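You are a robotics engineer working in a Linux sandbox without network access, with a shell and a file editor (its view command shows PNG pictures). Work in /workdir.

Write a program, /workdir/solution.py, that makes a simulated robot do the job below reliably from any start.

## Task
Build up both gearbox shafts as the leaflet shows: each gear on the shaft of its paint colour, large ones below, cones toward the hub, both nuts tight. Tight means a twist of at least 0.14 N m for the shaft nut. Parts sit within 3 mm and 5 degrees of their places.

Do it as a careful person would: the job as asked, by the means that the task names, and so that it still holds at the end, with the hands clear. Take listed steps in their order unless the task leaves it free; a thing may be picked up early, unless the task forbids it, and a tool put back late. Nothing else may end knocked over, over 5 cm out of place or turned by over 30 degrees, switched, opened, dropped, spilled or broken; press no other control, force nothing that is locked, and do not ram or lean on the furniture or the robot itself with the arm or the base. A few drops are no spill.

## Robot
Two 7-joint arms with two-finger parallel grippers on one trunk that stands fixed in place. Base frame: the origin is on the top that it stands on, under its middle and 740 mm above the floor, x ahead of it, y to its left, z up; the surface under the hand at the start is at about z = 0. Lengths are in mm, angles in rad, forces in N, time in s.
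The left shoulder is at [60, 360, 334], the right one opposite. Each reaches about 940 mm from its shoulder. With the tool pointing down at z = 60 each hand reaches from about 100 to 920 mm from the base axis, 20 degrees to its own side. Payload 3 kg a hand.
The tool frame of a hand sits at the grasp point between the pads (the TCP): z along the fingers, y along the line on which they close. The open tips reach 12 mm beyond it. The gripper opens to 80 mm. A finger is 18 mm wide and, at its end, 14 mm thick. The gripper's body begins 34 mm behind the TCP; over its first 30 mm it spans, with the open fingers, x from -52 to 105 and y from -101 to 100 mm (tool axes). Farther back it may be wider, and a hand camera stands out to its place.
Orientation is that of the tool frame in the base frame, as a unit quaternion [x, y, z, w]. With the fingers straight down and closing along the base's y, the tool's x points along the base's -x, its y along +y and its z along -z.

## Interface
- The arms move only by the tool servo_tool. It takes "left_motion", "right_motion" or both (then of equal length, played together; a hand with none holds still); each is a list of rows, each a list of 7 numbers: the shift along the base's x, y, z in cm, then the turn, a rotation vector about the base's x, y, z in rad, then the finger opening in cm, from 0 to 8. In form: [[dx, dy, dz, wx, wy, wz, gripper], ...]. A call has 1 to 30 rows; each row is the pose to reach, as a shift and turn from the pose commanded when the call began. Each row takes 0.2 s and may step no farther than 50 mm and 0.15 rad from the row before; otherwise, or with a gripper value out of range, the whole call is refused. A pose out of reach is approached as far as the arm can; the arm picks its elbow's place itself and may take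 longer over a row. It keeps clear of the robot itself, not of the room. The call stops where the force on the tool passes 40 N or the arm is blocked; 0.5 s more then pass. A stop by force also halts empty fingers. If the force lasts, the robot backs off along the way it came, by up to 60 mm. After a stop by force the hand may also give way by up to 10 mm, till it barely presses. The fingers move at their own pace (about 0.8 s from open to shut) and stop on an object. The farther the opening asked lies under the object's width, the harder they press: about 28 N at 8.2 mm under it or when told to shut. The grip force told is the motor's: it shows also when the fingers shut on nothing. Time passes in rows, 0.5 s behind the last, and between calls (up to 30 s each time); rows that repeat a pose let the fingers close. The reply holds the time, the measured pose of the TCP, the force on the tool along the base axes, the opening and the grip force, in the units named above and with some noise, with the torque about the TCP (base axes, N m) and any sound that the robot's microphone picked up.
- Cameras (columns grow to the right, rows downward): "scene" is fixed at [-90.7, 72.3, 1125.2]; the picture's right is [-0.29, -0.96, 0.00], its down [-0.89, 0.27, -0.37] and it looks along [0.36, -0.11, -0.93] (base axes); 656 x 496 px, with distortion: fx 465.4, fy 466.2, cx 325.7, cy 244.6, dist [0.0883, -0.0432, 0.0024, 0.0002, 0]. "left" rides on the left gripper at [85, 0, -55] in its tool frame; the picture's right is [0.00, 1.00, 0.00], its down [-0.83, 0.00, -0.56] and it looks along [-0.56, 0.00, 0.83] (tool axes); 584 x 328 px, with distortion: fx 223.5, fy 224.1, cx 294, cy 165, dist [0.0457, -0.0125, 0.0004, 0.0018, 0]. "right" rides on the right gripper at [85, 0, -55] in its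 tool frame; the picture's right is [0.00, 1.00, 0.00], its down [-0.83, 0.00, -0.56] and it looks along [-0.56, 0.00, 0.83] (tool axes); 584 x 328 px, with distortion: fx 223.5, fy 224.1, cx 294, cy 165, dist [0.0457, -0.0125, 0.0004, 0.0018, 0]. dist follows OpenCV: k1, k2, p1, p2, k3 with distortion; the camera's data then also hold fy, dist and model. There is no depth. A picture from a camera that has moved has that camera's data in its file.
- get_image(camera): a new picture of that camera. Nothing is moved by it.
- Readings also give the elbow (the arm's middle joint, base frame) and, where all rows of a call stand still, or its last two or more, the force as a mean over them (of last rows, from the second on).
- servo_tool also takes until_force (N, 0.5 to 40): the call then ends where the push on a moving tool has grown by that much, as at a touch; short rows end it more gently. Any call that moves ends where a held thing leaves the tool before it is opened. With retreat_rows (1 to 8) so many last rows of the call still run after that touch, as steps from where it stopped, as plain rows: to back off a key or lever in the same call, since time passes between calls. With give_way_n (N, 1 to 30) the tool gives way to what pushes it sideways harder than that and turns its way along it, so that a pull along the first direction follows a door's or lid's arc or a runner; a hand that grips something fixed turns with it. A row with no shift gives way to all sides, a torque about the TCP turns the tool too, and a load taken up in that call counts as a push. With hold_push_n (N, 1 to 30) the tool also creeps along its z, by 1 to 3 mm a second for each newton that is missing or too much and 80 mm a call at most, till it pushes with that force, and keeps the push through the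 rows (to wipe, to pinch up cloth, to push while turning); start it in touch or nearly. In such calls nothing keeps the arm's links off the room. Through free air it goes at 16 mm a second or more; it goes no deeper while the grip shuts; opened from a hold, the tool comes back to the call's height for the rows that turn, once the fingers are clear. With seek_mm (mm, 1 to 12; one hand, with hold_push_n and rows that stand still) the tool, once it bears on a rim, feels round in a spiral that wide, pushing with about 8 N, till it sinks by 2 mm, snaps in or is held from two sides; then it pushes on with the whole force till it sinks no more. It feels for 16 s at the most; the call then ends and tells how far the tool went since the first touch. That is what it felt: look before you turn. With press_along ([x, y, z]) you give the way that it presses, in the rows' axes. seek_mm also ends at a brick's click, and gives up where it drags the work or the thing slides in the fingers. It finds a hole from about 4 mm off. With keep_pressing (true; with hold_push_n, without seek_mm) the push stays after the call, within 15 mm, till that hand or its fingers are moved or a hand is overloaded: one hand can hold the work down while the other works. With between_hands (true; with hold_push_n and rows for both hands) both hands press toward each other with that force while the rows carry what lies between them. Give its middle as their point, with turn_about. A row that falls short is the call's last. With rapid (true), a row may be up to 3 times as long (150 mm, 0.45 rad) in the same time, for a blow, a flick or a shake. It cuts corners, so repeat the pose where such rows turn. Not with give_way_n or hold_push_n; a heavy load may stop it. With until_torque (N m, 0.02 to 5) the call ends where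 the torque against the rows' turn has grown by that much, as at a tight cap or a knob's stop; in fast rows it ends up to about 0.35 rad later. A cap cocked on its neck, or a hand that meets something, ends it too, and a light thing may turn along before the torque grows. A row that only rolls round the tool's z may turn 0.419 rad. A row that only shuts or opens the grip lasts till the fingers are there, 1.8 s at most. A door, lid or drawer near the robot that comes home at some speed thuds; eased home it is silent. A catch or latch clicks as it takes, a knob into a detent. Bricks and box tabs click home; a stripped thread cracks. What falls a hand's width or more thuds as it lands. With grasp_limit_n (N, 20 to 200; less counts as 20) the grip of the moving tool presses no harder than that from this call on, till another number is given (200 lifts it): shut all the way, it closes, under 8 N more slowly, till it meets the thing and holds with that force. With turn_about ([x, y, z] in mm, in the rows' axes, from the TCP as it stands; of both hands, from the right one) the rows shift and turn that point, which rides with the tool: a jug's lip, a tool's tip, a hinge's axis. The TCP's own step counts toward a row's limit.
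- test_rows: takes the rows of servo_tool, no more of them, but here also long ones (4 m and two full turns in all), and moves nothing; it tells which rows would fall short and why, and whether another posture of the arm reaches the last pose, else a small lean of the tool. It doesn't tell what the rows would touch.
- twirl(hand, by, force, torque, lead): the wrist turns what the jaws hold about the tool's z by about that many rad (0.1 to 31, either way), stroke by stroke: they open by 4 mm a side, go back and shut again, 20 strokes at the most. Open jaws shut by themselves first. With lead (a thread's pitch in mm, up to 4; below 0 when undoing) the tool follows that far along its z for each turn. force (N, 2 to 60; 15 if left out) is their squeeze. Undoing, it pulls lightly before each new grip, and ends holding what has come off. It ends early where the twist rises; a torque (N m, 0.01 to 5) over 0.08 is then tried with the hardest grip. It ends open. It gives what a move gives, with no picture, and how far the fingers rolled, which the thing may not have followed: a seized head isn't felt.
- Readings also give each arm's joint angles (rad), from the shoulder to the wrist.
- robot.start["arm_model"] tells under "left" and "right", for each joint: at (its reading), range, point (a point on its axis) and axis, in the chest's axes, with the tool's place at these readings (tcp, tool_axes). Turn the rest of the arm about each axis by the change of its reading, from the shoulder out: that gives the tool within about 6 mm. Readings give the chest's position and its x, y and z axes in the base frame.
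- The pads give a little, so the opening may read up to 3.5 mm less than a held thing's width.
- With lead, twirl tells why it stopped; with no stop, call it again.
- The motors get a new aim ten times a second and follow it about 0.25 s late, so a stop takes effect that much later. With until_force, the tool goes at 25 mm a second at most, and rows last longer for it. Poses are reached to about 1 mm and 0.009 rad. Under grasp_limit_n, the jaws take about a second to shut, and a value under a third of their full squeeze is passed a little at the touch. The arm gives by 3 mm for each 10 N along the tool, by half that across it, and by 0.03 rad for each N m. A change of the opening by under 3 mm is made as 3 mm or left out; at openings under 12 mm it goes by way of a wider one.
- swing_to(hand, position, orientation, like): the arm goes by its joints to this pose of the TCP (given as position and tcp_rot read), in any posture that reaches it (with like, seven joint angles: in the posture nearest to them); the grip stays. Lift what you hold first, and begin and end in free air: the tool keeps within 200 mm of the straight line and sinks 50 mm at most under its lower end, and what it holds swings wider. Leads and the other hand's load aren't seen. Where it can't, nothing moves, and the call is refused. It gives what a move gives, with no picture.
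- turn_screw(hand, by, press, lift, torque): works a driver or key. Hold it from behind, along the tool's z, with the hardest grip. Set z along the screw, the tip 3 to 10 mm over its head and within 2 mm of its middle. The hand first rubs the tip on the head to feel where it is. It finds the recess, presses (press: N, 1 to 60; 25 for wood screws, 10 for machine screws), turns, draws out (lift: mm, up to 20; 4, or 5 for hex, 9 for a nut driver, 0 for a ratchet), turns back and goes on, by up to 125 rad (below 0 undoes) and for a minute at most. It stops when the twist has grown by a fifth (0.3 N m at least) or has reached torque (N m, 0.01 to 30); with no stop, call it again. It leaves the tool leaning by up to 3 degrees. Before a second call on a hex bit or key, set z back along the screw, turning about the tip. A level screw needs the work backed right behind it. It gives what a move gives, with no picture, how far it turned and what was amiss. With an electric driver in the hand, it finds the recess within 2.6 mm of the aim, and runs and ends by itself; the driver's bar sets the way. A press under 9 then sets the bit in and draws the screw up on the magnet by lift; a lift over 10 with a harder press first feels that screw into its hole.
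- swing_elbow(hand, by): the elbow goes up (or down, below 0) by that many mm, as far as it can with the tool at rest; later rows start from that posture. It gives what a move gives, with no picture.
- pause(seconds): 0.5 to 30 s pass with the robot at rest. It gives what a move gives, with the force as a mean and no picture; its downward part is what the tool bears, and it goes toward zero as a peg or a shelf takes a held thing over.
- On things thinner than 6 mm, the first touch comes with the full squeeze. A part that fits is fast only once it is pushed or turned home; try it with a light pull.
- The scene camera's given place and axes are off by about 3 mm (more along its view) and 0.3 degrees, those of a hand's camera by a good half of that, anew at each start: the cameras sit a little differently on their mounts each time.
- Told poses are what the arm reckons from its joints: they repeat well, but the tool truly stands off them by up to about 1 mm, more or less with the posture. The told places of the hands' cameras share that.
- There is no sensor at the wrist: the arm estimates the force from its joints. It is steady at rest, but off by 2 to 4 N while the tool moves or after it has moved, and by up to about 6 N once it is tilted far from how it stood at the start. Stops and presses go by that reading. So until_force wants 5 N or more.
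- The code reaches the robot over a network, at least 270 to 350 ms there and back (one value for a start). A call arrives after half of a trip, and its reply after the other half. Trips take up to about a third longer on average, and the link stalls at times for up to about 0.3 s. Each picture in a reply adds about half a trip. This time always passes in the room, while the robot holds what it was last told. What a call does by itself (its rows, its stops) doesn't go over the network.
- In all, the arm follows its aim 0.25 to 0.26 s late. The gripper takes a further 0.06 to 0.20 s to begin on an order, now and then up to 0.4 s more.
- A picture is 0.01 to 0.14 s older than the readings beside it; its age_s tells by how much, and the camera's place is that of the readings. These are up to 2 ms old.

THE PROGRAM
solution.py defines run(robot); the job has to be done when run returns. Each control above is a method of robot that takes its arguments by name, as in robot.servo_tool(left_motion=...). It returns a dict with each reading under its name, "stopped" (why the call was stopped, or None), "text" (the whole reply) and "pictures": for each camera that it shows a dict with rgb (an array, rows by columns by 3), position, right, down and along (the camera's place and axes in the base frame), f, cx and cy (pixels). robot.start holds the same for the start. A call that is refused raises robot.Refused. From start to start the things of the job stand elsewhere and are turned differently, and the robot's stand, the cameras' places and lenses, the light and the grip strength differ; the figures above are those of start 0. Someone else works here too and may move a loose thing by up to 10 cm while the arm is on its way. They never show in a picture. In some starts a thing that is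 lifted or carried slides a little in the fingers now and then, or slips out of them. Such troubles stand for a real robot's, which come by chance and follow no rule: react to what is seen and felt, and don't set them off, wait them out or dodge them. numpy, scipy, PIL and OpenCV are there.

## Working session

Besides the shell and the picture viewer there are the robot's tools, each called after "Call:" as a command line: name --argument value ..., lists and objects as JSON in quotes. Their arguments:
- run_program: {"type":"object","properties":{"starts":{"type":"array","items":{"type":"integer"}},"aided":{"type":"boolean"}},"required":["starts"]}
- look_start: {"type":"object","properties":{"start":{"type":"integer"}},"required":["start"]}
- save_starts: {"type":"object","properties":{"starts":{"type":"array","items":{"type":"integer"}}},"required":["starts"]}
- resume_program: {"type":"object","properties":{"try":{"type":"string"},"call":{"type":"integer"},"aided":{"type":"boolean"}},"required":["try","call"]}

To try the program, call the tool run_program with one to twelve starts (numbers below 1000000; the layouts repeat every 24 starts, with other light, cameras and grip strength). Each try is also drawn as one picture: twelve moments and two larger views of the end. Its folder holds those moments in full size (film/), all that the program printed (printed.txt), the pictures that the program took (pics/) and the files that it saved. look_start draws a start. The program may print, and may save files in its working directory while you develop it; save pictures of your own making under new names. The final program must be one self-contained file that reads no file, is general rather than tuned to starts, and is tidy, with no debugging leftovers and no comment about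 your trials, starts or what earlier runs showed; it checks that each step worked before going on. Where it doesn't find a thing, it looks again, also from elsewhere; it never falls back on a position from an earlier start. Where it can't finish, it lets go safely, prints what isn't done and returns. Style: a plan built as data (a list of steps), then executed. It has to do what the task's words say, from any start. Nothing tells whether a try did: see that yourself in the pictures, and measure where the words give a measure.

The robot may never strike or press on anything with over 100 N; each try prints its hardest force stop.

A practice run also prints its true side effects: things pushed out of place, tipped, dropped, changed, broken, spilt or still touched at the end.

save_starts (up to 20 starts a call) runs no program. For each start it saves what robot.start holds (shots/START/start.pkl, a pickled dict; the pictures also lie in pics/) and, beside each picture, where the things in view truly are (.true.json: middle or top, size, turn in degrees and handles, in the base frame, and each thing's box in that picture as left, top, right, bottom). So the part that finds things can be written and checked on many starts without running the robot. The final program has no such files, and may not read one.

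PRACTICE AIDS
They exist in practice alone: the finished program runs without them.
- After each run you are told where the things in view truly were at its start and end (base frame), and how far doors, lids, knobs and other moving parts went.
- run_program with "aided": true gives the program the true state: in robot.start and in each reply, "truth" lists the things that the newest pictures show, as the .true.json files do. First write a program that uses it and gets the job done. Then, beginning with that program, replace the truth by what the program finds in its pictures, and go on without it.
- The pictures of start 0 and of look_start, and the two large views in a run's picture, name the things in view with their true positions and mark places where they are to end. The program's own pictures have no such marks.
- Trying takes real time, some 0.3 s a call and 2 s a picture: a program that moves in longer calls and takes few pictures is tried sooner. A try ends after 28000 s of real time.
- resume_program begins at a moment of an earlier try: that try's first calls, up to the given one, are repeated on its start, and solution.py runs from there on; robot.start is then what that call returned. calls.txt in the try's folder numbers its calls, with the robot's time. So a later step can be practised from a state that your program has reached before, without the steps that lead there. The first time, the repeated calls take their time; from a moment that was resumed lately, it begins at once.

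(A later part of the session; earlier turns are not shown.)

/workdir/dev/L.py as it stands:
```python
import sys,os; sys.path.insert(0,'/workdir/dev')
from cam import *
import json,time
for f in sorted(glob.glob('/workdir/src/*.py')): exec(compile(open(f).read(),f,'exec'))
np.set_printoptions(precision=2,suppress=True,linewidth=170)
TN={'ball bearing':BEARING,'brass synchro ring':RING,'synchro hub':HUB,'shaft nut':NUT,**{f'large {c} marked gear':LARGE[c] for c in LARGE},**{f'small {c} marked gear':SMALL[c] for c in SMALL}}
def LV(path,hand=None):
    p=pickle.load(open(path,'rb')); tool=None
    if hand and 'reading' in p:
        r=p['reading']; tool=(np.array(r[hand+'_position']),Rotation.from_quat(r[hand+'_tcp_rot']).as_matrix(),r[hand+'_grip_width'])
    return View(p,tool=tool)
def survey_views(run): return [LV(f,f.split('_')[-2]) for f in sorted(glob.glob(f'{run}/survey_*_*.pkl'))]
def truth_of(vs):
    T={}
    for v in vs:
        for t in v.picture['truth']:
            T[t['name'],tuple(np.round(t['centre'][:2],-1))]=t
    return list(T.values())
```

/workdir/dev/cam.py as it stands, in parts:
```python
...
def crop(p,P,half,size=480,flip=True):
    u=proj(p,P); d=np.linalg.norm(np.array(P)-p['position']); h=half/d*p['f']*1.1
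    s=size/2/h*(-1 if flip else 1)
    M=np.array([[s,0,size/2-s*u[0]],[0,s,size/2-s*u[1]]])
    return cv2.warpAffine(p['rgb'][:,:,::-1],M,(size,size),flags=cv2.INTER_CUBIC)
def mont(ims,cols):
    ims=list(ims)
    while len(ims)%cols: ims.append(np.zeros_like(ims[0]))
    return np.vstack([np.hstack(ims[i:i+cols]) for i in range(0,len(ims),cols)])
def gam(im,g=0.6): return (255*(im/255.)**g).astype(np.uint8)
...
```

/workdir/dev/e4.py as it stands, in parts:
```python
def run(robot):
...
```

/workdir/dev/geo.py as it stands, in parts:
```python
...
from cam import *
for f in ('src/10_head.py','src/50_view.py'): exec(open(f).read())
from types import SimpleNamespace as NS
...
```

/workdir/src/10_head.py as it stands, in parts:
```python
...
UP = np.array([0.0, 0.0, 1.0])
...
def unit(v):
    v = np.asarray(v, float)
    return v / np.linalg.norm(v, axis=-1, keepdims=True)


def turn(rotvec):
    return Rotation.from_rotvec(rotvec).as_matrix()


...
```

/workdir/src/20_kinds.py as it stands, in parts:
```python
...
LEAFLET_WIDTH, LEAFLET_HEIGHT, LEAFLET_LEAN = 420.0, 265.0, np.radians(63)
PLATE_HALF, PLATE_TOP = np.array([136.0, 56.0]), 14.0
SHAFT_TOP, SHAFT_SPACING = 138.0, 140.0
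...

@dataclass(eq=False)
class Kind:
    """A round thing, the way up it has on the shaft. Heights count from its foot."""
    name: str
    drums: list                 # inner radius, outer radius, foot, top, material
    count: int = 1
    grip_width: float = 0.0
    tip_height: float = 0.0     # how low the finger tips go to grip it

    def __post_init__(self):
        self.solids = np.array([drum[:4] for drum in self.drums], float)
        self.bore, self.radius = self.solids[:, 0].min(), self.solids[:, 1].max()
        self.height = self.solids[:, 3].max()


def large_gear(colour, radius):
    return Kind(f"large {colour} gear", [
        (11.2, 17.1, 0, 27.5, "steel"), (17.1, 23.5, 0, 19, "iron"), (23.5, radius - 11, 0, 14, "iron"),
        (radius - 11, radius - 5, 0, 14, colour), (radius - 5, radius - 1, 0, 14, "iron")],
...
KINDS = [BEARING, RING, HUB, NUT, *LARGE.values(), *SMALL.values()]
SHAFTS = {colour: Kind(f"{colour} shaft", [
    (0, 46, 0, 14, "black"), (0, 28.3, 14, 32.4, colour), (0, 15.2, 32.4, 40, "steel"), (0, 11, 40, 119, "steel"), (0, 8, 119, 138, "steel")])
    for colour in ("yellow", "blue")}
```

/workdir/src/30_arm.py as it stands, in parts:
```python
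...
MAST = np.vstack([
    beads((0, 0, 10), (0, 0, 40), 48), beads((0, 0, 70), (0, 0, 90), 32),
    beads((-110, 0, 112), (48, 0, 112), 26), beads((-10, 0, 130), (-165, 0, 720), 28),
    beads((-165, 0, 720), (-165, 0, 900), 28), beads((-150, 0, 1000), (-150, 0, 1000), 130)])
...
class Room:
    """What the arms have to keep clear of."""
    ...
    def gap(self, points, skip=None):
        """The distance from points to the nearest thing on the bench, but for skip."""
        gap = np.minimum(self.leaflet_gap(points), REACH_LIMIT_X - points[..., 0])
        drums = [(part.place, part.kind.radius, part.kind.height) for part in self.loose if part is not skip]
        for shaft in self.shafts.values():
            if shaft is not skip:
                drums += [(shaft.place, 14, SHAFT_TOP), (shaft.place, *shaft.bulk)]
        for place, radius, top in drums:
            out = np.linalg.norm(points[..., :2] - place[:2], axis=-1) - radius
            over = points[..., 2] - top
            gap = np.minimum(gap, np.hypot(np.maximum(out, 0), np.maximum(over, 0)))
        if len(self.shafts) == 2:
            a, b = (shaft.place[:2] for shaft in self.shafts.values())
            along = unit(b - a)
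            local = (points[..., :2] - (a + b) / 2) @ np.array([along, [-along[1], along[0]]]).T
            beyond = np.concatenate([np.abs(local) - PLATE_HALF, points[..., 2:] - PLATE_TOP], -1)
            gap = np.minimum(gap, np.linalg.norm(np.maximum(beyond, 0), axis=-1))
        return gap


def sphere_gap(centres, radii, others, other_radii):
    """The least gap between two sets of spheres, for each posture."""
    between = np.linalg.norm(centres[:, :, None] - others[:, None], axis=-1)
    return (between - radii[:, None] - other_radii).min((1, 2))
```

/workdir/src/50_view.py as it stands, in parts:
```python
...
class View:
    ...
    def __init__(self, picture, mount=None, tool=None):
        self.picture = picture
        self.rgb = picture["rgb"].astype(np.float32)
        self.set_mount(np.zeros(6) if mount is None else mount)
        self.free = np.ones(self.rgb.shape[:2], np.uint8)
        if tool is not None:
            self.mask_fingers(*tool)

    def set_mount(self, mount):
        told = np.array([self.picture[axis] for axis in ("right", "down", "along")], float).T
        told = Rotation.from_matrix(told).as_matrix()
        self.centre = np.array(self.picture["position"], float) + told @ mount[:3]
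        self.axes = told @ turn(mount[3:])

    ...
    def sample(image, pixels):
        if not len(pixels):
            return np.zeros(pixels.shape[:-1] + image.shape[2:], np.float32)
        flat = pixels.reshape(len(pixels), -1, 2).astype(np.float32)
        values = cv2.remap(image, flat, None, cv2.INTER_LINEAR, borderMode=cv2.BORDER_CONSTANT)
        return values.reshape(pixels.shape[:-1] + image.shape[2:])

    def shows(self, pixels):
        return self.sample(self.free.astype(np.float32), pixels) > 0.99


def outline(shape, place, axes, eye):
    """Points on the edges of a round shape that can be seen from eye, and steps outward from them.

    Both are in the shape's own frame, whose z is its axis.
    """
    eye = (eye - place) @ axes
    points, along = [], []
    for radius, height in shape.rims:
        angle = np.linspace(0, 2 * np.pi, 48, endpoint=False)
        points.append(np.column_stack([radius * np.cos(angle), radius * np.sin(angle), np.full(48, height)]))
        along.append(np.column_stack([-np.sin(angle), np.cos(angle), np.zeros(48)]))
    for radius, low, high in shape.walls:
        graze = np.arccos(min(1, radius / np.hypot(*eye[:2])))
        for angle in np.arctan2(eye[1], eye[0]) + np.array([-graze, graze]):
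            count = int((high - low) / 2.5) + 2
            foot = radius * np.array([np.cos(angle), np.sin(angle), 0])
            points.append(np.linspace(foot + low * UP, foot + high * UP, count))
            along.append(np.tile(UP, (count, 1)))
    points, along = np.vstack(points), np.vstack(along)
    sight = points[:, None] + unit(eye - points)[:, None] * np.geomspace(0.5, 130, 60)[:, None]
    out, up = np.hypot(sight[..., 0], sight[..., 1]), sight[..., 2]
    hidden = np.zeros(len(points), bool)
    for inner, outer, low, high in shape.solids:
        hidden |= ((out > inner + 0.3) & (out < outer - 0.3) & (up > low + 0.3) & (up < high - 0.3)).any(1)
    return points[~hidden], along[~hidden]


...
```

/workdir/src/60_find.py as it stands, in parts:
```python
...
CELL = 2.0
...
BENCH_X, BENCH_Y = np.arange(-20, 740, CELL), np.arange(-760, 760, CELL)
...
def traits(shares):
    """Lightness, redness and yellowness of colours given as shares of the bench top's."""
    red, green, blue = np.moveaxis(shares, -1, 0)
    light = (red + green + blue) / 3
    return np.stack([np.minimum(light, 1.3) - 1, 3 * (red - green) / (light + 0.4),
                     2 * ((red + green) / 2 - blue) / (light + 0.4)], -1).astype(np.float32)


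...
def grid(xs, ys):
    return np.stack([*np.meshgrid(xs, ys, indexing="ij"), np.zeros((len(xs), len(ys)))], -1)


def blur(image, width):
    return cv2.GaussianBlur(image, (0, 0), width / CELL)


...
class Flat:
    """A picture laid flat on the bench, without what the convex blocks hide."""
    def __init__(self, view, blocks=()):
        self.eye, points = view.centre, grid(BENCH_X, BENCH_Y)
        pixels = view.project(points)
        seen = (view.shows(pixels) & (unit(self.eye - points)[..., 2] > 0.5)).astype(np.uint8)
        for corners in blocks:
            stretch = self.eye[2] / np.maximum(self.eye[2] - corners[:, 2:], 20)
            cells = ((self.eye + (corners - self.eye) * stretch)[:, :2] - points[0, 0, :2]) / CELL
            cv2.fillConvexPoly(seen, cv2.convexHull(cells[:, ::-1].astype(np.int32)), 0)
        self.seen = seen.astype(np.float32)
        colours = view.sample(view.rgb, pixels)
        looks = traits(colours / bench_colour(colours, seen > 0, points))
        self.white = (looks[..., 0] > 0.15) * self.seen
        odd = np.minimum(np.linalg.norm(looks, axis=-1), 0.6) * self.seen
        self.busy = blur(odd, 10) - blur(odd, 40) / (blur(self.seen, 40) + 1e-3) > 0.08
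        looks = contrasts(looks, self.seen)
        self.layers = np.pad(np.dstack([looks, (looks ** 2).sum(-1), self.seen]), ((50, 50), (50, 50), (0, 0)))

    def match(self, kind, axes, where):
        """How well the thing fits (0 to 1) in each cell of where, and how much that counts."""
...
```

```bash
cd /workdir; ls src; sed -n 1,60p src/60_find.py; python - <<'E'
import sys; sys.path.insert(0,'dev')
from L import *
import cProfile,pstats
vs=survey_views('runs/025_start50'); flats=[Flat(v) for v in vs]
where=sum(f.busy*f.seen for f in flats)>0.4*sum(f.seen for f in flats)
cv2.imwrite('dev/a.png',(where*255).astype(np.uint8)[::-1,::-1])
cProfile.run('for f in flats: f.match(LARGE["blue"],np.eye(3),where)','/tmp/p'); pstats.Stats('/tmp/p').sort_stats('tottime').print_stats(6)
E
```

```text
10_head.py
20_kinds.py
30_arm.py
40_motion.py
50_view.py
60_find.py

# ---------------------------------------------------------------- finding things

CELL = 2.0
BENCH_MIDDLE = np.array([330.0, 0.0])
BENCH_X, BENCH_Y = np.arange(-20, 740, CELL), np.arange(-760, 760, CELL)


def cast(solids, origins, rays):
    """For each drum: how far the rays go until they meet it (inf if never), and if that is on a face."""
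    inner, outer, low, high = np.float32(solids.T).reshape(4, -1, *[1] * (rays.ndim - 1))
    (x, y, z), (u, v, w) = np.float32(np.moveaxis(origins, -1, 0)), np.float32(np.moveaxis(rays, -1, 0)) + 1e-6
    flat = u * u + v * v
    nearest = -(x * u + y * v) / flat
    aside = (x * v - y * u) ** 2 / flat
    hole, body = (np.sqrt(np.maximum(radius ** 2 - aside, 0) / flat) for radius in (inner, outer))
    first, last = np.minimum((low - z) / w, (high - z) / w), np.maximum((low - z) / w, (high - z) / w)
    entry = np.maximum(np.maximum(first, nearest - body), 0)
    entry = np.where((entry > nearest - hole) & (entry < nearest + hole), nearest + hole, entry)
    return np.where(entry < np.minimum(last, nearest + body), entry, np.inf), entry == first


def traits(shares):
    """Lightness, redness and yellowness of colours given as shares of the bench top's."""
    red, green, blue = np.moveaxis(shares, -1, 0)
    light = (red + green + blue) / 3
    return np.stack([np.minimum(light, 1.3) - 1, 3 * (red - green) / (light + 0.4),
                     2 * ((red + green) / 2 - blue) / (light + 0.4)], -1).astype(np.float32)


def bench_colour(colours, seen, points):
    """The colour that the bare bench top has at each cell."""
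    coarse, seen, points = colours[::4, ::4], seen[::4, ::4], points[::4, ::4]
    far = np.linalg.norm(points[..., :2] - BENCH_MIDDLE, axis=-1)
    sample = coarse[seen & (far <= np.quantile(far[seen], 0.4))]
    low, high = np.quantile(sample.sum(1), [0.4, 0.75])
    bench = usual = np.median(sample[(sample.sum(1) >= low) & (sample.sum(1) <= high)], 0)
    for slack in (0.35, 0.25, 0.15):
        light, red, yellow = np.moveaxis(traits(coarse / bench), -1, 0)
        bare = (seen & (np.abs(light) < slack) & (np.hypot(red, yellow) < 0.15)).astype(np.float32)[..., None]
        bench = ((cv2.GaussianBlur(coarse * bare, (0, 0), 4) + 1e-3 * usual)
                 / (cv2.GaussianBlur(bare, (0, 0), 4)[..., None] + 1e-3))
    return cv2.resize(bench, colours.shape[1::-1])


def grid(xs, ys):
    return np.stack([*np.meshgrid(xs, ys, indexing="ij"), np.zeros((len(xs), len(ys)))], -1)


def blur(image, width):
    return cv2.GaussianBlur(image, (0, 0), width / CELL)


def contrasts(looks, seen):
    """The traits with most of the broad shading taken out."""
    looks[..., 0] -= 0.85 * blur(looks[..., 0] * seen, 9) / (blur(seen, 9) + 1e-3)
    return looks * seen[..., None] * np.float32([2, 1, 1])


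def template(kind, axes, eye):
Sat Jan  2 02:07:00 2027    /tmp/p

         107817 function calls in 1.814 seconds

   Ordered by: internal time
   List reduced from 125 to 6 due to restriction <6>

   ncalls  tottime  percall  cumtime  percall filename:lineno(function)
     1260    1.146    0.001    1.146    0.001 {matchTemplate}
      420    0.111    0.000    0.497    0.001 /workdir/src/60_find.py:60(template)
      420    0.089    0.000    0.124    0.000 /workdir/src/60_find.py:9(cast)
     1680    0.077    0.000    0.077    0.000 {GaussianBlur}
     2526    0.068    0.000    0.068    0.000 {method 'reduce' of 'numpy.ufunc' objects}
        6    0.063    0.011    0.063    0.011 {method 'sort' of 'numpy.ndarray' objects}
```

View /workdir/dev/a.png

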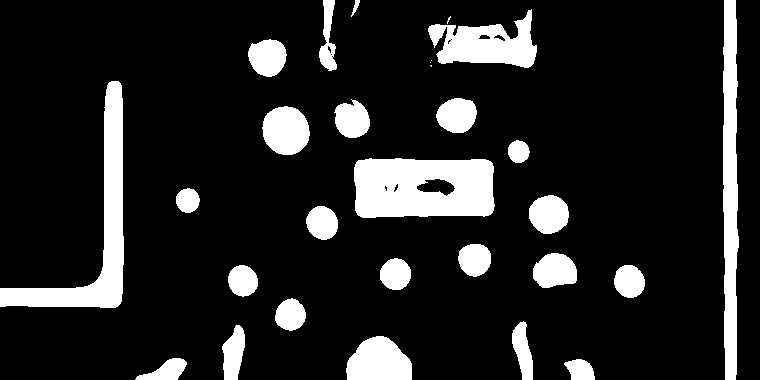

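```bash
cd /workdir; cat >> src/60_find.py <<'E'


def average(values, weights):
    return sum(v * w for v, w in zip(values, weights)) / (sum(weights) + 0.02)


def busy_cells(flats):
    busy = average([flat.busy for flat in flats], [flat.seen for flat in flats]) > 0.4
    return cv2.erode(busy.astype(np.uint8), np.ones((7, 7))) > 0


def best_places(flats, kind, axes, where, count):
    """The places where a thing fits best in all pictures together, each as (fit, place)."""
    fits = average(*zip(*(flat.match(kind, axes, where) for flat in flats))) * where
    fits, places = blur(fits, 2), []
    for _ in range(count):
        i, j = np.unravel_index(fits.argmax(), fits.shape)
        places.append((float(fits[i, j]), np.array([BENCH_X[i], BENCH_Y[j], 0.0])))
        cv2.circle(fits, (int(j), int(i)), int(1.5 * kind.radius / CELL), 0, -1)
    return places


def find_leaflet(flats):
    """The middle of the leaflet's lower edge and its turn, or None."""
    white = average([flat.white for flat in flats], [flat.seen for flat in flats])
    cells = grid(*[np.arange(-270, 271, CELL)] * 2)
    best, leaflet = 0.4, None
    for yaw in np.arange(-0.5, 0.5, 0.02):
        x, y, _ = np.moveaxis(np.abs(cells @ turn([0, 0, yaw]) - [6, 0, 0]) * [1, 1, 0], -1, 0)
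        ahead = np.abs((cells @ turn([0, 0, yaw]))[..., 0] + 10) < 8
        margin, beside = (x < 6) & (y < LEAFLET_WIDTH / 2), (x < 6) & (y > LEAFLET_WIDTH / 2) & (y < 260)
        kernel = (margin * 1.0 - beside - 0.75 * (ahead & (y < 260))) / margin.sum()
        fits = cv2.filter2D(np.float32(white), -1, kernel, borderType=cv2.BORDER_CONSTANT)
        fits[BENCH_X < 250] = 0
        i, j = np.unravel_index(fits.argmax(), fits.shape)
        if fits[i, j] > best:
            best, leaflet = fits[i, j], np.array([BENCH_X[i], BENCH_Y[j], yaw])
    return leaflet


def find_shafts(flats):
    """Both shafts by their painted feet, or none."""
    where = cv2.dilate(busy_cells(flats).astype(np.uint8), np.ones((15, 15))) > 0
    yellow, blue = (best_places(flats, SHAFTS[colour], np.eye(3), where, 3) for colour in ("yellow", "blue"))
    pairs = [(a + b, first, second) for a, first in yellow for b, second in blue
             if min(a, b) > 0.45 and abs(np.linalg.norm(first - second) - SHAFT_SPACING) < 12]
    if not pairs:
        return {}
    _, first, second = max(pairs, key=lambda pair: pair[0])
    return {"yellow": Shaft("yellow", first), "blue": Shaft("blue", second)}


def find_parts(flats, wanted, least=0.55):
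    """Loose parts, the surest first; wanted tells how many of each kind there are."""
    where = busy_cells(flats)
    sightings = [(fit, Part(kind, place)) for kind, count in wanted.items() if count
                 for fit, place in best_places(flats, kind, np.eye(3), where, count + 3)]
    parts = []
    for fit, part in sorted(sightings, key=lambda sighting: -sighting[0]):
        free = all(np.linalg.norm(part.place - known.place) > 0.7 * (part.kind.radius + known.kind.radius)
                   for known in parts)
        if fit > least and free and sum(known.kind is part.kind for known in parts) < wanted[part.kind]:
            part.fit = fit
            parts.append(part)
    return parts
E
python - <<'E'
s=open('/workdir/src/20_kinds.py').read()
s+='''

@dataclass(eq=False)
class Part:
    kind: Kind
    place: np.ndarray


@dataclass(eq=False)
class Shaft:
    colour: str
    place: np.ndarray
    stack: list = field(default_factory=list)       # kind and seat of what is on it
    measured: dict = field(default_factory=dict)    # its place as each arm reckons it

    def drums(self):
        return [(14, SHAFT_TOP), (30, 33)] + [(kind.radius, seat + kind.height) for kind, seat in self.stack]
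'''
open('/workdir/src/20_kinds.py','w').write(s)
s=open('/workdir/src/30_arm.py').read()
s=s.replace('''                drums += [(shaft.place, 14, SHAFT_TOP), (shaft.place, *shaft.bulk)]''','''                drums += [(shaft.place, *drum) for drum in shaft.drums()]''')
a=s.index('        if len(self.shafts) == 2:'); b=s.index('def sphere_gap')
s=s[:a]+'''        if self.shafts:
            middle, axes = self.plate()
            beyond = np.abs((points - middle) @ axes) - [*PLATE_HALF, PLATE_TOP]
            gap = np.minimum(gap, np.linalg.norm(np.maximum(beyond, 0), axis=-1))
        return gap

    def plate(self):
        a, b = (shaft.place * [1, 1, 0] for shaft in self.shafts.values())
        return (a + b) / 2, np.column_stack([unit(b - a), np.cross(UP, unit(b - a)), UP])

    def blocks(self):
        """The corners of convex blocks round everything but the loose parts."""
        blocks = [prism(bead[:3], bead[3], -0.7 * bead[3], 0.7 * bead[3]) for bead in MAST if bead[2] < 400]
        if self.leaflet is not None:
            depth = LEAFLET_HEIGHT / np.tan(LEAFLET_LEAN)
            corners = np.array([(x, side * (LEAFLET_WIDTH / 2 + 5), z) for side in (-1, 1)
                                for x, z in ((-4, 0), (depth, LEAFLET_HEIGHT), (depth + 60, 0))])
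            blocks.append(corners @ turn([0, 0, self.leaflet[2]]).T + [*self.leaflet[:2], 0])
        if self.shafts:
            middle, axes = self.plate()
            corners = np.array([(x, y, z) for x in (-1, 1) for y in (-1, 1) for z in (0, 1)])
            blocks.append(corners * [*PLATE_HALF + 2, PLATE_TOP] @ axes.T + middle)
        for shaft in self.shafts.values():
            blocks += [prism(shaft.place, radius + 2, 0, top) for radius, top in shaft.drums()]
        return blocks


def prism(place, radius, low, high):
    angles = np.linspace(0, 2 * np.pi, 12, endpoint=False)
    return place + np.array([(radius * np.cos(a), radius * np.sin(a), z) for a in angles for z in (low, high)])


'''+s[b:]
open('/workdir/src/30_arm.py','w').write(s)
E
cat > dev/f3.py <<'E'
from L import *
def one(run):
    t0=time.time(); vs=survey_views(run); T=truth_of(vs); room=Room(); flats=[Flat(v,room.blocks()) for v in vs]
    room.leaflet=find_leaflet(flats); t1=time.time()
    lf=[t for t in T if t['name']=='leaflet'][0]; yw=np.radians(lf['yaw']+90); tl=np.array([lf['centre'][0]-96.5*np.cos(yw),lf['centre'][1]-96.5*np.sin(yw),yw])
    flats=[Flat(v,room.blocks()) for v in vs]; room.shafts=find_shafts(flats); t2=time.time()
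    flats=[Flat(v,room.blocks()) for v in vs]; parts=find_parts(flats,{k:k.count+1 for k in KINDS},0.4)
    s=f'{run} leaflet err {room.leaflet-tl if room.leaflet is not None else None} shafts {[s.place[:2] for s in room.shafts.values()]} t {t1-t0:.0f} {t2-t1:.0f} {time.time()-t2:.0f}\n   '
    ok=[]
    for p in parts:
        d=min([np.linalg.norm(p.place[:2]-t['centre'][:2]) for t in T if TN.get(t['name']) is p.kind]+[999])
        if d<10: ok.append((p.fit,d,p.kind.name))
        else: s+=f' FALSE {p.kind.name} {p.fit:.2f} {p.place[:2]};'
    s+=f' found {len(ok)} worst {[(round(f,2),n) for f,d,n in sorted(ok)[:3]]} maxerr {max(o[1] for o in ok):.0f}'
    for t in T:
        if t['name'] in TN and not any(np.linalg.norm(p.place[:2]-t['centre'][:2])<10 and p.kind is TN[t['name']] for p in parts): s+=f' MISS {t["name"]} {t["centre"]}'
    return s
if __name__=='__main__':
    import multiprocessing as mp; cv2.setNumThreads(1)
    with mp.Pool(2) as P:
        for s in P.imap(one,sorted(glob.glob(sys.argv[1]))): print(s)
E
python dev/f3.py 'runs/025_*'
```

```text
runs/025_start50 leaflet err [ 2.49 -3.32  0.  ] shafts [array([360., -20.]), array([ 358., -160.])] t 1 6 8
    FALSE small blue gear 0.52 [ 702. -702.]; FALSE synchro hub 0.49 [228. 538.]; FALSE large blue gear 0.48 [282. 540.]; found 14 worst [(0.66, 'bearing'), (0.69, 'bearing'), (0.81, 'small yellow gear')] maxerr 3
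runs/025_start51 leaflet err [ 1.26  2.27 -0.01] shafts [array([358.,  82.]), array([356., -62.])] t 1 5 7
    FALSE synchro hub 0.53 [158. 642.]; FALSE large blue gear 0.50 [304. 642.]; found 14 worst [(0.67, 'bearing'), (0.73, 'bearing'), (0.8, 'large yellow gear')] maxerr 3
runs/025_start52 leaflet err [ 3.44  2.63 -0.01] shafts [array([308., 132.]), array([310., -12.])] t 1 5 7
    FALSE large blue gear 0.52 [284. 694.]; FALSE synchro hub 0.51 [ 204. -572.]; FALSE small blue gear 0.51 [ 100. -572.]; found 14 worst [(0.65, 'bearing'), (0.67, 'bearing'), (0.8, 'small yellow gear')] maxerr 4
runs/025_start55 leaflet err [-0.51 43.68 -0.02] shafts [array([358., 180.]), array([356.,  42.])] t 1 6 8
    FALSE small blue gear 0.63 [ 452. -712.]; FALSE large blue gear 0.52 [368. 736.]; FALSE synchro hub 0.52 [162. 730.]; found 13 worst [(0.58, 'bearing'), (0.62, 'bearing'), (0.71, 'small yellow gear')] maxerr 5 MISS shaft nut [552.0, -19.0, 7.0]
runs/025_start56 leaflet err [ 3.49 67.68 -0.02] shafts [array([358., 184.]), array([358.,  42.])] t 1 6 7
    FALSE small blue gear 0.61 [ 450. -712.]; FALSE synchro hub 0.53 [158. 734.]; FALSE large blue gear 0.51 [308. 742.]; FALSE synchro ring 0.51 [ 68. -20.]; found 14 worst [(0.66, 'bearing'), (0.71, 'bearing'), (0.82, 'large yellow gear')] maxerr 3
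runs/025_start57 leaflet err [ 2.49  3.32 -0.02] shafts [array([358.,  30.]), array([ 356., -112.])] t 1 6 6
    FALSE synchro hub 0.51 [162. 592.]; FALSE small blue gear 0.48 [ 690. -654.]; FALSE large blue gear 0.48 [322. 588.]; found 14 worst [(0.66, 'bearing'), (0.7, 'bearing'), (0.72, 'small yellow gear')] maxerr 4
runs/025_start62 leaflet err [ 0.5   4.   -0.02] shafts [array([356., 182.]), array([358.,  42.])] t 1 6 8
    FALSE small blue gear 0.59 [ 448. -712.]; FALSE synchro hub 0.53 [160. 734.]; FALSE large blue gear 0.51 [328. 740.]; found 14 worst [(0.64, 'bearing'), (0.68, 'bearing'), (0.82, 'small yellow gear')] maxerr 3
runs/025_start64 leaflet err [  0.44 142.37  -0.01] shafts [array([358., 182.]), array([358.,  40.])] t 1 6 9
    FALSE small blue gear 0.59 [ 450. -712.]; FALSE shaft nut 0.59 [520.  30.]; FALSE synchro hub 0.54 [158. 734.]; FALSE large blue gear 0.52 [370. 742.]; found 13 worst [(0.7, 'bearing'), (0.74, 'bearing'), (0.82, 'small yellow gear')] maxerr 3 MISS shaft nut [525.0, 21.0, 7.0]
runs/025_start67 leaflet err [ 3.44  2.63 -0.01] shafts [array([310., 232.]), array([310.,  90.])] t 1 5 6
    FALSE small blue gear 0.58 [ 402. -666.]; FALSE synchro hub 0.45 [ 290. -470.]; found 13 worst [(0.7, 'bearing'), (0.76, 'bearing'), (0.76, 'small yellow gear')] maxerr 4 MISS brass synchro ring [89.0, 487.0, 4.0]
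runs/025_start68 leaflet err [-4.03 26.09 -0.  ] shafts [array([356., 184.]), array([356.,  42.])] t 1 6 8
    FALSE small blue gear 0.61 [ 448. -714.]; FALSE synchro hub 0.52 [160. 732.]; FALSE large blue gear 0.52 [310. 740.]; FALSE synchro ring 0.41 [ 292. -732.]; found 14 worst [(0.73, 'bearing'), (0.79, 'small yellow gear'), (0.81, 'bearing')] maxerr 5
runs/025_start69 leaflet err [ 3.37 -0.95 -0.01] shafts [array([356., -18.]), array([ 356., -160.])] t 1 5 7
    FALSE small blue gear 0.53 [ 698. -700.]; FALSE large blue gear 0.49 [282. 540.]; FALSE synchro hub 0.48 [226. 538.]; found 14 worst [(0.63, 'bearing'), (0.67, 'bearing'), (0.75, 'small yellow gear')] maxerr 6
runs/025_start70 leaflet err [ 0.37 -2.05 -0.01] shafts [array([308., -72.]), array([ 310., -210.])] t 1 5 6
    FALSE large blue gear 0.50 [538. 490.]; FALSE synchro hub 0.49 [332. 488.]; found 14 worst [(0.7, 'bearing'), (0.77, 'bearing'), (0.78, 'synchro ring')] maxerr 4
```

```bash
cd /workdir; python - <<'E'
import sys; sys.path.insert(0,'dev')
from cam import *
def near_tcp(p,h):
    r=p['reading']; T=np.array(r[h+'_position']); t=min(p['truth'],key=lambda t:np.linalg.norm(np.array(t['centre'])-T)); return t
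ims=[]
for f,h,half in (('019_start0/hover_13','right',34),('019_start0/over_12','right',34),('019_start0/after_12','right',40),('022_start0/hover_13','left',22),('022_start0/held_12','left',22),('011_start0/over_13','right',34)):
    p=pickle.load(open(f'runs/{f}.pkl','rb')); t=near_tcp(p,h); print(t); ims.append(gam(crop(p,t['centre'],half,560),0.75))
cv2.imwrite('dev/a.png',mont(ims,3))
E
```

```text
{'name': 'brass synchro ring', 'centre': [268.0, 225.0, 4.0], 'size': [48.0, 48.0, 8.0], 'yaw': 156.0, 'tilt': 0, 'foot_top_z': [0.0, 8.0]}
{'name': 'brass synchro ring', 'centre': [360.0, 82.0, 153.0], 'size': [48.0, 48.0, 8.0], 'yaw': 92.0, 'tilt': 0, 'foot_top_z': [149.0, 157.0]}
{'name': 'brass synchro ring', 'centre': [360.0, 81.0, 77.0], 'size': [48.0, 48.0, 8.0], 'yaw': 89.0, 'tilt': 0, 'foot_top_z': [73.0, 81.0]}
{'name': 'shaft nut', 'centre': [208.0, -89.0, 7.0], 'size': [31.0, 31.0, 13.0], 'yaw': -22.0, 'tilt': 0, 'foot_top_z': [0.0, 13.0]}
{'name': 'shaft nut', 'centre': [208.0, -89.0, 57.0], 'size': [31.0, 31.0, 13.0], 'yaw': -22.0, 'tilt': 1, 'foot_top_z': [50.0, 64.0]}
{'name': 'ball bearing', 'centre': [361.0, 80.0, 157.0], 'size': [50.0, 50.0, 14.0], 'yaw': -111.0, 'tilt': 0, 'foot_top_z': [150.0, 165.0]}
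```

View /workdir/dev/a.png

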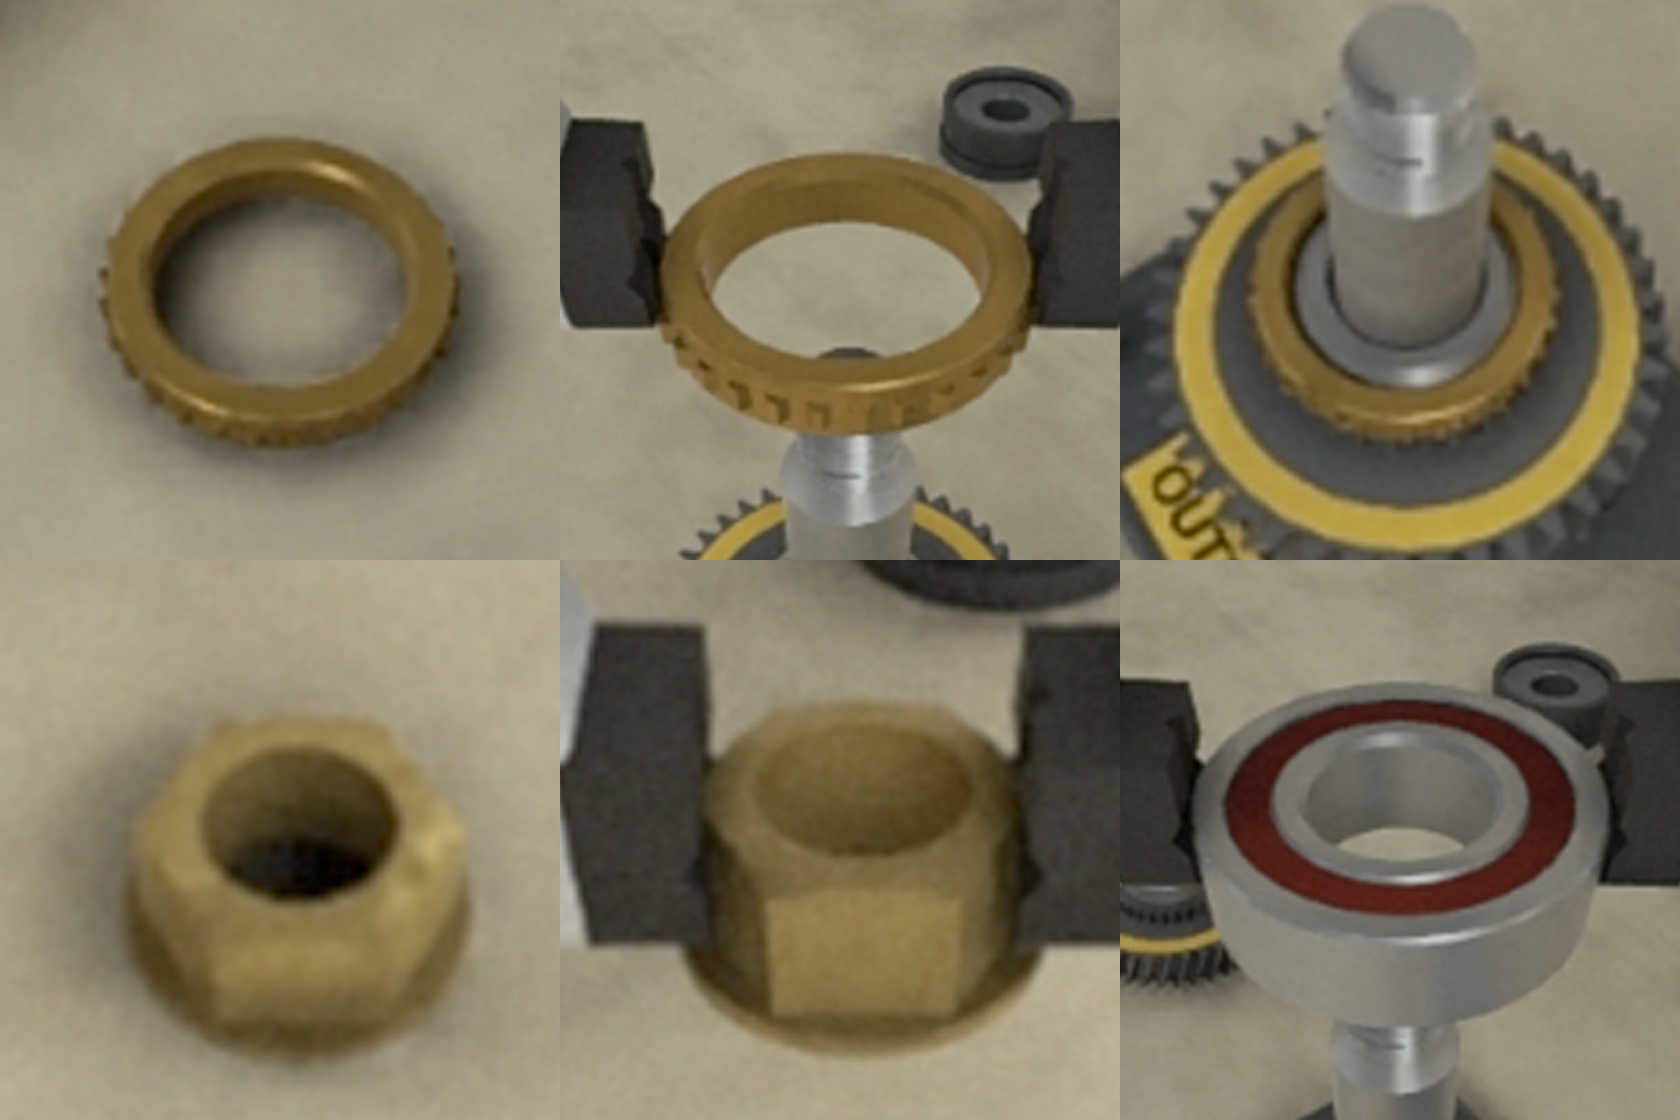

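```bash
cd /workdir; python - <<'E'
s=open('src/50_view.py').read()
f=open('src/60_find.py').read()
a=f.index('def cast('); b=f.index('def traits(')
cast=f[a:b]; f=f[:a]+f[b:]
f=f.replace('''        self.white = (looks[..., 0] > 0.15) * self.seen
''','''        self.white = (looks[..., 0] > 0.15) * self.seen
        self.bare = (np.abs(looks) < [0.25, 0.15, 0.15]).all(-1) * self.seen
''')
f=f.replace('''def find_leaflet(flats):''','''def find_bench(flats):
    """The cells of the bench top, without its rim."""
    bare = average([flat.bare for flat in flats], [flat.seen for flat in flats]) > 0.6
    _, labels, sizes, _ = cv2.connectedComponentsWithStats(cv2.erode(bare.astype(np.uint8), np.ones((5, 5))))
    cells = np.argwhere(labels == 1 + sizes[1:, cv2.CC_STAT_AREA].argmax())
    bench = cv2.fillConvexPoly(np.zeros(bare.shape, np.uint8), cv2.convexHull(cells[:, ::-1]), 1)
    return cv2.erode(bench, np.ones((7, 7))) > 0


def find_leaflet(flats):''')
f=f.replace('''def find_shafts(flats):''','''def find_shafts(flats, where):''').replace('''    where = cv2.dilate(busy_cells(flats).astype(np.uint8), np.ones((15, 15))) > 0
''','''    where = where & (cv2.dilate(busy_cells(flats).astype(np.uint8), np.ones((15, 15))) > 0)
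''')
f=f.replace('''def find_parts(flats, wanted, least=0.55):''','''def find_parts(flats, where, wanted, least=0.55):''').replace('''    where = busy_cells(flats)
    sightings''','''    where = where & busy_cells(flats)
    sightings''')
open('src/60_find.py','w').write(f)
a=s.index('def outline(')
s=s[:a]+cast+'''@dataclass
class Sighting:
    """A thing as it may stand in a picture; screens are drums round its axis that hide some of it."""
    view: View
    kind: Kind
    place: np.ndarray
    axes: np.ndarray = field(default_factory=lambda: np.eye(3))
    screens: list = ()

    def project(self, points):
        return self.view.project(self.place + points @ self.axes.T)

    def outline(self):
        """Points on the edges that can be seen (in the thing's own axes), their pixels and normals."""
        eye = (self.view.centre - self.place) @ self.axes
        points, along = [], []
        for radius, height in self.kind.rims:
            angle = np.linspace(0, 2 * np.pi, 48, endpoint=False)
            points.append(np.column_stack([radius * np.cos(angle), radius * np.sin(angle), np.full(48, height)]))
            along.append(np.cross(UP, points[-1]) / radius)
        for radius, low, high in self.kind.walls:
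            graze = np.arccos(min(1, radius / np.hypot(*eye[:2])))
            for angle in np.arctan2(eye[1], eye[0]) + np.array([-graze, graze]):
                foot = radius * np.array([np.cos(angle), np.sin(angle), 0])
                points.append(np.linspace(foot + low * UP, foot + high * UP, int((high - low) / 2.5) + 2))
                along.append(np.tile(UP, (len(points[-1]), 1)))
        points, along = np.vstack(points), np.vstack(along)
        solids = np.vstack([self.kind.solids + [0.7, -0.7, 0.7, -0.7], *self.screens])
        seen = np.isinf(cast(solids, points, eye - points)[0]).all(0) & self.view.shows(self.project(points))
        pixels = self.project(points[seen])
        tangents = unit(self.project(points[seen] + 0.1 * along[seen]) - pixels)
        return points[seen], pixels, tangents[:, ::-1] * [1, -1]

    def edges(self, search):
        """Where the picture has those edges, within search pixels of where they should be."""
        points, pixels, normals = self.outline()
        offsets = np.arange(-search - 0.25, search + 0.3, 0.25)
        strip = pixels[:, None] + offsets[:, None] * normals[:, None]
        slope = self.view.slope(strip, normals[:, None])
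        peak = (slope[:, 1:-1] > slope[:, :-2]) & (slope[:, 1:-1] >= slope[:, 2:])
        rating = peak * slope[:, 1:-1] * np.exp(-0.5 * (offsets[1:-1] / search) ** 2)
        best, row = rating.argmax(1) + 1, np.arange(len(points))
        near = np.abs(offsets - offsets[best, None]) <= 1
        mass = near * np.maximum(slope - 0.7 * slope[row, best, None], 0) + 1e-9
        offset = (mass * offsets).sum(1) / mass.sum(1)
        found = self.view.shows(strip).all(1) & (rating.max(1) > 0.15)
        return Edges(points, pixels + offset[:, None] * normals, normals, found * np.minimum(slope[row, best], 1))


@dataclass
class Edges:
    points: np.ndarray
    pixels: np.ndarray
    normals: np.ndarray
    weights: np.ndarray

    def misses(self, sighting):
        return ((sighting.project(self.points) - self.pixels) * self.normals).sum(1)


def settle(sightings, edges, start, guess, spread, slack):
    """The unknowns that lay the outlines on the edges, and the share of edges that are then met.

    sightings(unknowns) lists a Sighting for each Edges; spread tells how far off guess may be.
    """
    weights = np.hstack([found.weights for found in edges])

    def misses(values):
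        return np.hstack([found.misses(sighting) for found, sighting in zip(edges, sightings(values))])

    def residuals(values):
        miss = misses(values)
        return np.hstack([weights * np.sign(miss) * np.sqrt(np.log1p((miss / slack) ** 2)), (values - guess) / spread])

    values = least_squares(residuals, start, x_scale=spread, max_nfev=12).x
    return values, ((np.abs(misses(values)) < 0.8) & (weights > 0)).sum() / max(len(weights), 30)


def fit_edges(sighting, trials, guess, spread):
    """Fits the unknowns of sighting(unknowns) to its picture, beginning with the best of the trials."""
    usual = sighting(guess)
    points, _, normals = usual.outline()
    if len(points) < 20:
        return np.array(guess), 0.0
    pixels = np.array([sighting(trial).project(points) for trial in trials])
    values = trials[np.minimum(usual.view.slope(pixels, normals), 0.8).sum(1).argmax()]
    for search in (2.5, 1.75, 1.5):
        values, share = settle(lambda v: [sighting(v)], [sighting(values).edges(search)],
                               values, guess, spread, search / 3)
    return values, share


def lattice(*steps):
    return np.stack(np.meshgrid(*steps, indexing="ij"), -1).reshape(-1, len(steps))


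def locate(view, kind, place, reach):
    """Where a thing stands upright within reach of a place, and the share of its edges that are met."""
    steps = np.arange(-reach, reach + 0.1, 0.75)
    shift, share = fit_edges(lambda v: Sighting(view, kind, place + [*v, 0]),
                             lattice(steps, steps), np.zeros(2), np.full(2, reach))
    return place + [*shift, 0], share


def calibrate(views, shafts):
    """A camera's mount and the shafts' places, from pictures of them as (view, colour)."""
    edges = []
    for view, colour in views:
        place, _ = locate(view, SHAFTS[colour], shafts[colour].place, 9)
        edges.append(Sighting(view, SHAFTS[colour], place).edges(1.5))

    def places(values):
        return {colour: shafts[colour].place + [*shift, values[6]]
                for colour, shift in zip(shafts, values[7:].reshape(2, 2))}

    def sightings(values):
        for view, _ in views:
            view.set_mount(values[:6])
        return [Sighting(view, SHAFTS[colour], places(values)[colour]) for view, colour in views]

    guess, spread = np.zeros(11), np.array([2, 2, 2, 0.004, 0.004, 0.004, 0.5, 5, 5, 5, 5])
    values, _ = settle(sightings, edges, guess, guess, spread, 3)
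    for search in (2.5, 1.5, 1.5):
        edges = [sighting.edges(search) for sighting in sightings(values)]
        values, share = settle(sightings, edges, values, guess, spread, search / 3)
    return values[:6], places(values), share
'''
s=s.replace('''        self.set_mount(np.zeros(6) if mount is None else mount)
''','''        self.set_mount(np.zeros(6) if mount is None else mount)
        tones = np.sqrt(self.rgb)
        self.gradients = [gaussian_filter(tones, (0.8, 0.8, 0), order) for order in ((0, 1, 0), (1, 0, 0))]
''')
s=s.replace('''        return self.sample(self.free.astype(np.float32), pixels) > 0.99
''','''        return self.sample(self.free.astype(np.float32), pixels) > 0.99

    def slope(self, pixels, normals):
        """How fast the colour changes along the normals."""
        across, down = (self.sample(gradient, pixels) for gradient in self.gradients)
        return np.linalg.norm(across * normals[..., :1] + down * normals[..., 1:], axis=-1)
''')
s=s.replace('''        told = Rotation.from_matrix(told).as_matrix()
        self.centre = np.array(self.picture["position"], float) + told @ mount[:3]
        self.axes = told @ turn(mount[3:])''','''        self.centre = np.array(self.picture["position"], float) + self.told @ mount[:3]
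        self.axes = self.told @ turn(mount[3:])''').replace('''        told = np.array([self.picture[axis] for axis in ("right", "down", "along")], float).T
''','').replace('''        self.rgb = picture["rgb"].astype(np.float32)
''','''        self.rgb = picture["rgb"].astype(np.float32)
        self.told = Rotation.from_matrix(np.array([picture[a] for a in ("right", "down", "along")]).T).as_matrix()
''')
open('src/50_view.py','w').write(s)
k=open('src/20_kinds.py').read()
a=k.index('@dataclass(eq=False)\nclass Kind'); b=k.index('@dataclass(eq=False)\nclass Part')
k=k[:a]+'''@dataclass(eq=False)
class Kind:
    """A round thing, the way up it has on the shaft. Heights count from its foot."""
    name: str
    drums: list                 # inner radius, outer radius, foot, top, material
    rims: list                  # radius and height of the circles that show as edges
    walls: list = ()            # radius, foot and top of the walls that show as edges
    count: int = 1
    grip_width: float = 0.0
    tip_height: float = 0.0     # how low the finger tips go to grip it

    def __post_init__(self):
        self.solids = np.array([drum[:4] for drum in self.drums], float)
        self.bore, self.radius = self.solids[:, 0].min(), self.solids[:, 1].max()
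        self.height = self.solids[:, 3].max()


def large_gear(colour, radius):
    return Kind(f"large {colour} gear",
                [(11.2, 17.1, 0, 27.5, "steel"), (17.1, 23.5, 0, 19, "iron"), (23.5, radius - 11, 0, 14, "iron"),
                 (radius - 11, radius - 5, 0, 14, colour), (radius - 5, radius - 1, 0, 14, "iron")],
                rims=[(radius - 11, 14.2), (radius - 5, 14.2), (16.8, 27.2)], grip_width=46, tip_height=14.7)


def small_gear(colour, radius):
    return Kind(f"small {colour} gear",
                [(11.2, 14.5, 0, 27.5, "steel"), (14.5, 17.1, 0, 8.5, "steel"), (14.5, 23.5, 8.5, 13.5, "iron"),
                 (14.5, radius - 11, 13.5, 27.5, "iron"), (radius - 11, radius - 5, 13.5, 27.5, colour),
                 (radius - 5, radius - 1, 13.5, 27.5, "iron")],
                rims=[(radius - 11, 27.5), (radius - 5, 27.5)], grip_width=2 * radius, tip_height=14)


def shaft_kind(colour):
    return Kind(f"{colour} shaft",
                [(0, 46, 0, 14, "black"), (0, 28.3, 14, 32.4, colour), (0, 15.2, 32.4, 40, "steel"),
                 (0, 11, 40, 119, "steel"), (0, 8, 119, SHAFT_TOP - 0.5, "steel")],
                rims=[(6.9, SHAFT_TOP), (28.3, 32.4), (28.3, 14)],
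                walls=[(8, 124, 135), (11, 44, 116), (28.3, 16, 30)])


BEARING = Kind("bearing", [(11.2, 15.5, 0, 14, "steel"), (15.5, 21, 0, 14, "red"), (21, 25, 0, 14, "steel")],
               rims=[(15.5, 14), (21, 14), (24.8, 13.6), (24.8, 0.3)], count=2, grip_width=49, tip_height=4.5)
RING = Kind("synchro ring", [(17.8, 23.4, 0, 8, "brass")],
            rims=[(18.1, 7.7), (18.1, 0.3), (23, 7.6), (23.2, 0.4)], count=4, grip_width=47, tip_height=1.5)
HUB = Kind("synchro hub", [(11.2, 24, 4, 18, "iron"), (24, 30, 0, 22, "black")],
           rims=[(11.2, 18), (30, 21.7), (30, 0.3)], count=2, grip_width=60, tip_height=8)
NUT = Kind("shaft nut", [(8.1, 15.2, 0, 2, "gold"), (8.1, 12.6, 2, 13, "gold")],
           rims=[(8.2, 13), (15.2, 0.4)], count=2, grip_width=24, tip_height=3.5)
LARGE = {"yellow": large_gear("yellow", 42), "blue": large_gear("blue", 36)}
SMALL = {"yellow": small_gear("yellow", 30), "blue": small_gear("blue", 27)}
KINDS = [BEARING, RING, HUB, NUT, *LARGE.values(), *SMALL.values()]
SHAFTS = {colour: shaft_kind(colour) for colour in ("yellow", "blue")}


'''+k[b:]
open('src/20_kinds.py','w').write(k)
E
cat >> dev/L.py <<'E'
from types import SimpleNamespace as NS
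def draw(s,half=45,size=450,zc=None,text=''):
    v=s.view; pts,px,_=s.outline(); c=s.place+(s.kind.height/2 if zc is None else zc)*s.axes[:,2]
    u=v.project(c); d=np.linalg.norm(c-v.centre); h=half/d*v.picture['f']*1.1; k=-size/2/h
    M=np.array([[k,0,size/2-k*u[0]],[0,k,size/2-k*u[1]]])
    im=gam(cv2.warpAffine((v.rgb*(0.6+0.4*v.free[:,:,None])).astype(np.uint8)[:,:,::-1].copy(),M,(size,size),flags=cv2.INTER_CUBIC),0.7)
    for q in px: cv2.circle(im,tuple(np.round((M@[*q,1])*8).astype(int).tolist()),10,(255,0,255),-1,cv2.LINE_AA,3)
    cv2.putText(im,text,(4,16),0,0.5,(0,255,255),1)
    return im
E
grep -n "pic(" dev/e5.py dev/e6.py | head; cat runs/009_start0/printed.txt | cut -c1-200 | head -20; sed -n 1,25p dev/e5.py
```

```text
dev/e5.py:12:        m.glide(h,Y+165*UP,tool_axes(b+dy),rest=1); err('yaw'); pic(m,h,f'Y{k}')
dev/e5.py:14:    m.glide(h,Y+230*UP,tool_axes(b,0.5),rest=1); pic(m,h,'Y4')
dev/e5.py:15:    go(B+[40,45,165],-1.8,-0.5); pic(m,h,'B2')
dev/e5.py:16:    go(B+[70,45,125],-2.2,-0.6); pic(m,h,'B3')
dev/e5.py:17:    go(B+165*UP,a.bearing(B)); pic(m,h,'B0')
dev/e5.py:22:        go(P+60*UP,yaw); pic(m,h,nm+'_mid')
dev/e5.py:23:        go(P+[61,0,79],yaw,0.35); pic(m,h,nm+'_top')
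dev/e5.py:24:        go(P+[10,0,55],yaw,-0.4); pic(m,h,nm+'_side')
dev/e5.py:25:    go(B+165*UP,a.bearing(B)); pic(m,h,'B1')
dev/e6.py:30:    pic(m,h,f'hover_{len(m.room.loose)}')
{'name': 'ball bearing', 'centre': [132.0, 10.0, 7.0], 'size': [50.0, 50.0, 14.0], 'yaw': 157.0, 'tilt': 0, 'foot_top_z': [0.0, 14.0]}
swing [-0.1  0.1 -0.2] [-1.86  0.74  0.98] [-1.7, -1.4, -1.3] 5.9
yaw [-0.1  0.   0. ] [-0.37  4.46  0.98] [-1.1, -1.7, -0.2] 7.1
yaw [ 0.2 -0.2  0.1] [ 0.72 -1.86 -0.76] [-1.8, 0.6, -1.7] 11.3
yaw [-0.1  0.  -0.5] [-1.7   3.62 -0.82] [-3.1, -0.9, -1.5] 18.0
yaw [ 0.   0.1 -0.3] [ 2.51  1.3  -2.71] [-1.2, -1.7, 0.7] 22.2
def run(robot):
    m=Mover(robot,room0(robot)); print(robot.start['truth'].keys() if isinstance(robot.start['truth'],dict) else robot.start['truth'][0])
    m.park('right'); h='left'; a=m.arms[h]
    Y=m.room.shafts['yellow'].place; B=m.room.shafts['blue'].place
    def go(pos,yaw,tilt=0):
        m.swing(h,m.posture_for(h,pos,tool_axes(yaw,tilt),a.plain_posture(pos,yaw)))
    b=a.bearing(Y)
    def err(tag): 
        p,R=m.pose(h); print(tag,p-m.aim[h][0],Rotation.from_matrix(R@m.aim[h][1].T).as_rotvec()*1000,m.reading[h+'_ft_force'],m.reading['t'])
    go(Y+170*UP,b); err('swing')
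    for k,dy in enumerate((0,1.5,-1.5,-3.0)):
        m.glide(h,Y+165*UP,tool_axes(b+dy),rest=1); err('yaw'); pic(m,h,f'Y{k}')
    go(Y+170*UP,b)
    m.glide(h,Y+230*UP,tool_axes(b,0.5),rest=1); pic(m,h,'Y4')
    go(B+[40,45,165],-1.8,-0.5); pic(m,h,'B2')
    go(B+[70,45,125],-2.2,-0.6); pic(m,h,'B3')
    go(B+165*UP,a.bearing(B)); pic(m,h,'B0')
    m.park('left'); h='right'; a=m.arms[h]
    for nm,P,yaw in (('brg',[553,-340,0],0),('SB',[155,248,0],2.4)):
        if nm=='SB': continue
        P=np.array(P,float)
        go(P+60*UP,yaw); pic(m,h,nm+'_mid')
        go(P+[61,0,79],yaw,0.35); pic(m,h,nm+'_top')
        go(P+[10,0,55],yaw,-0.4); pic(m,h,nm+'_side')
    go(B+165*UP,a.bearing(B)); pic(m,h,'B1')
```

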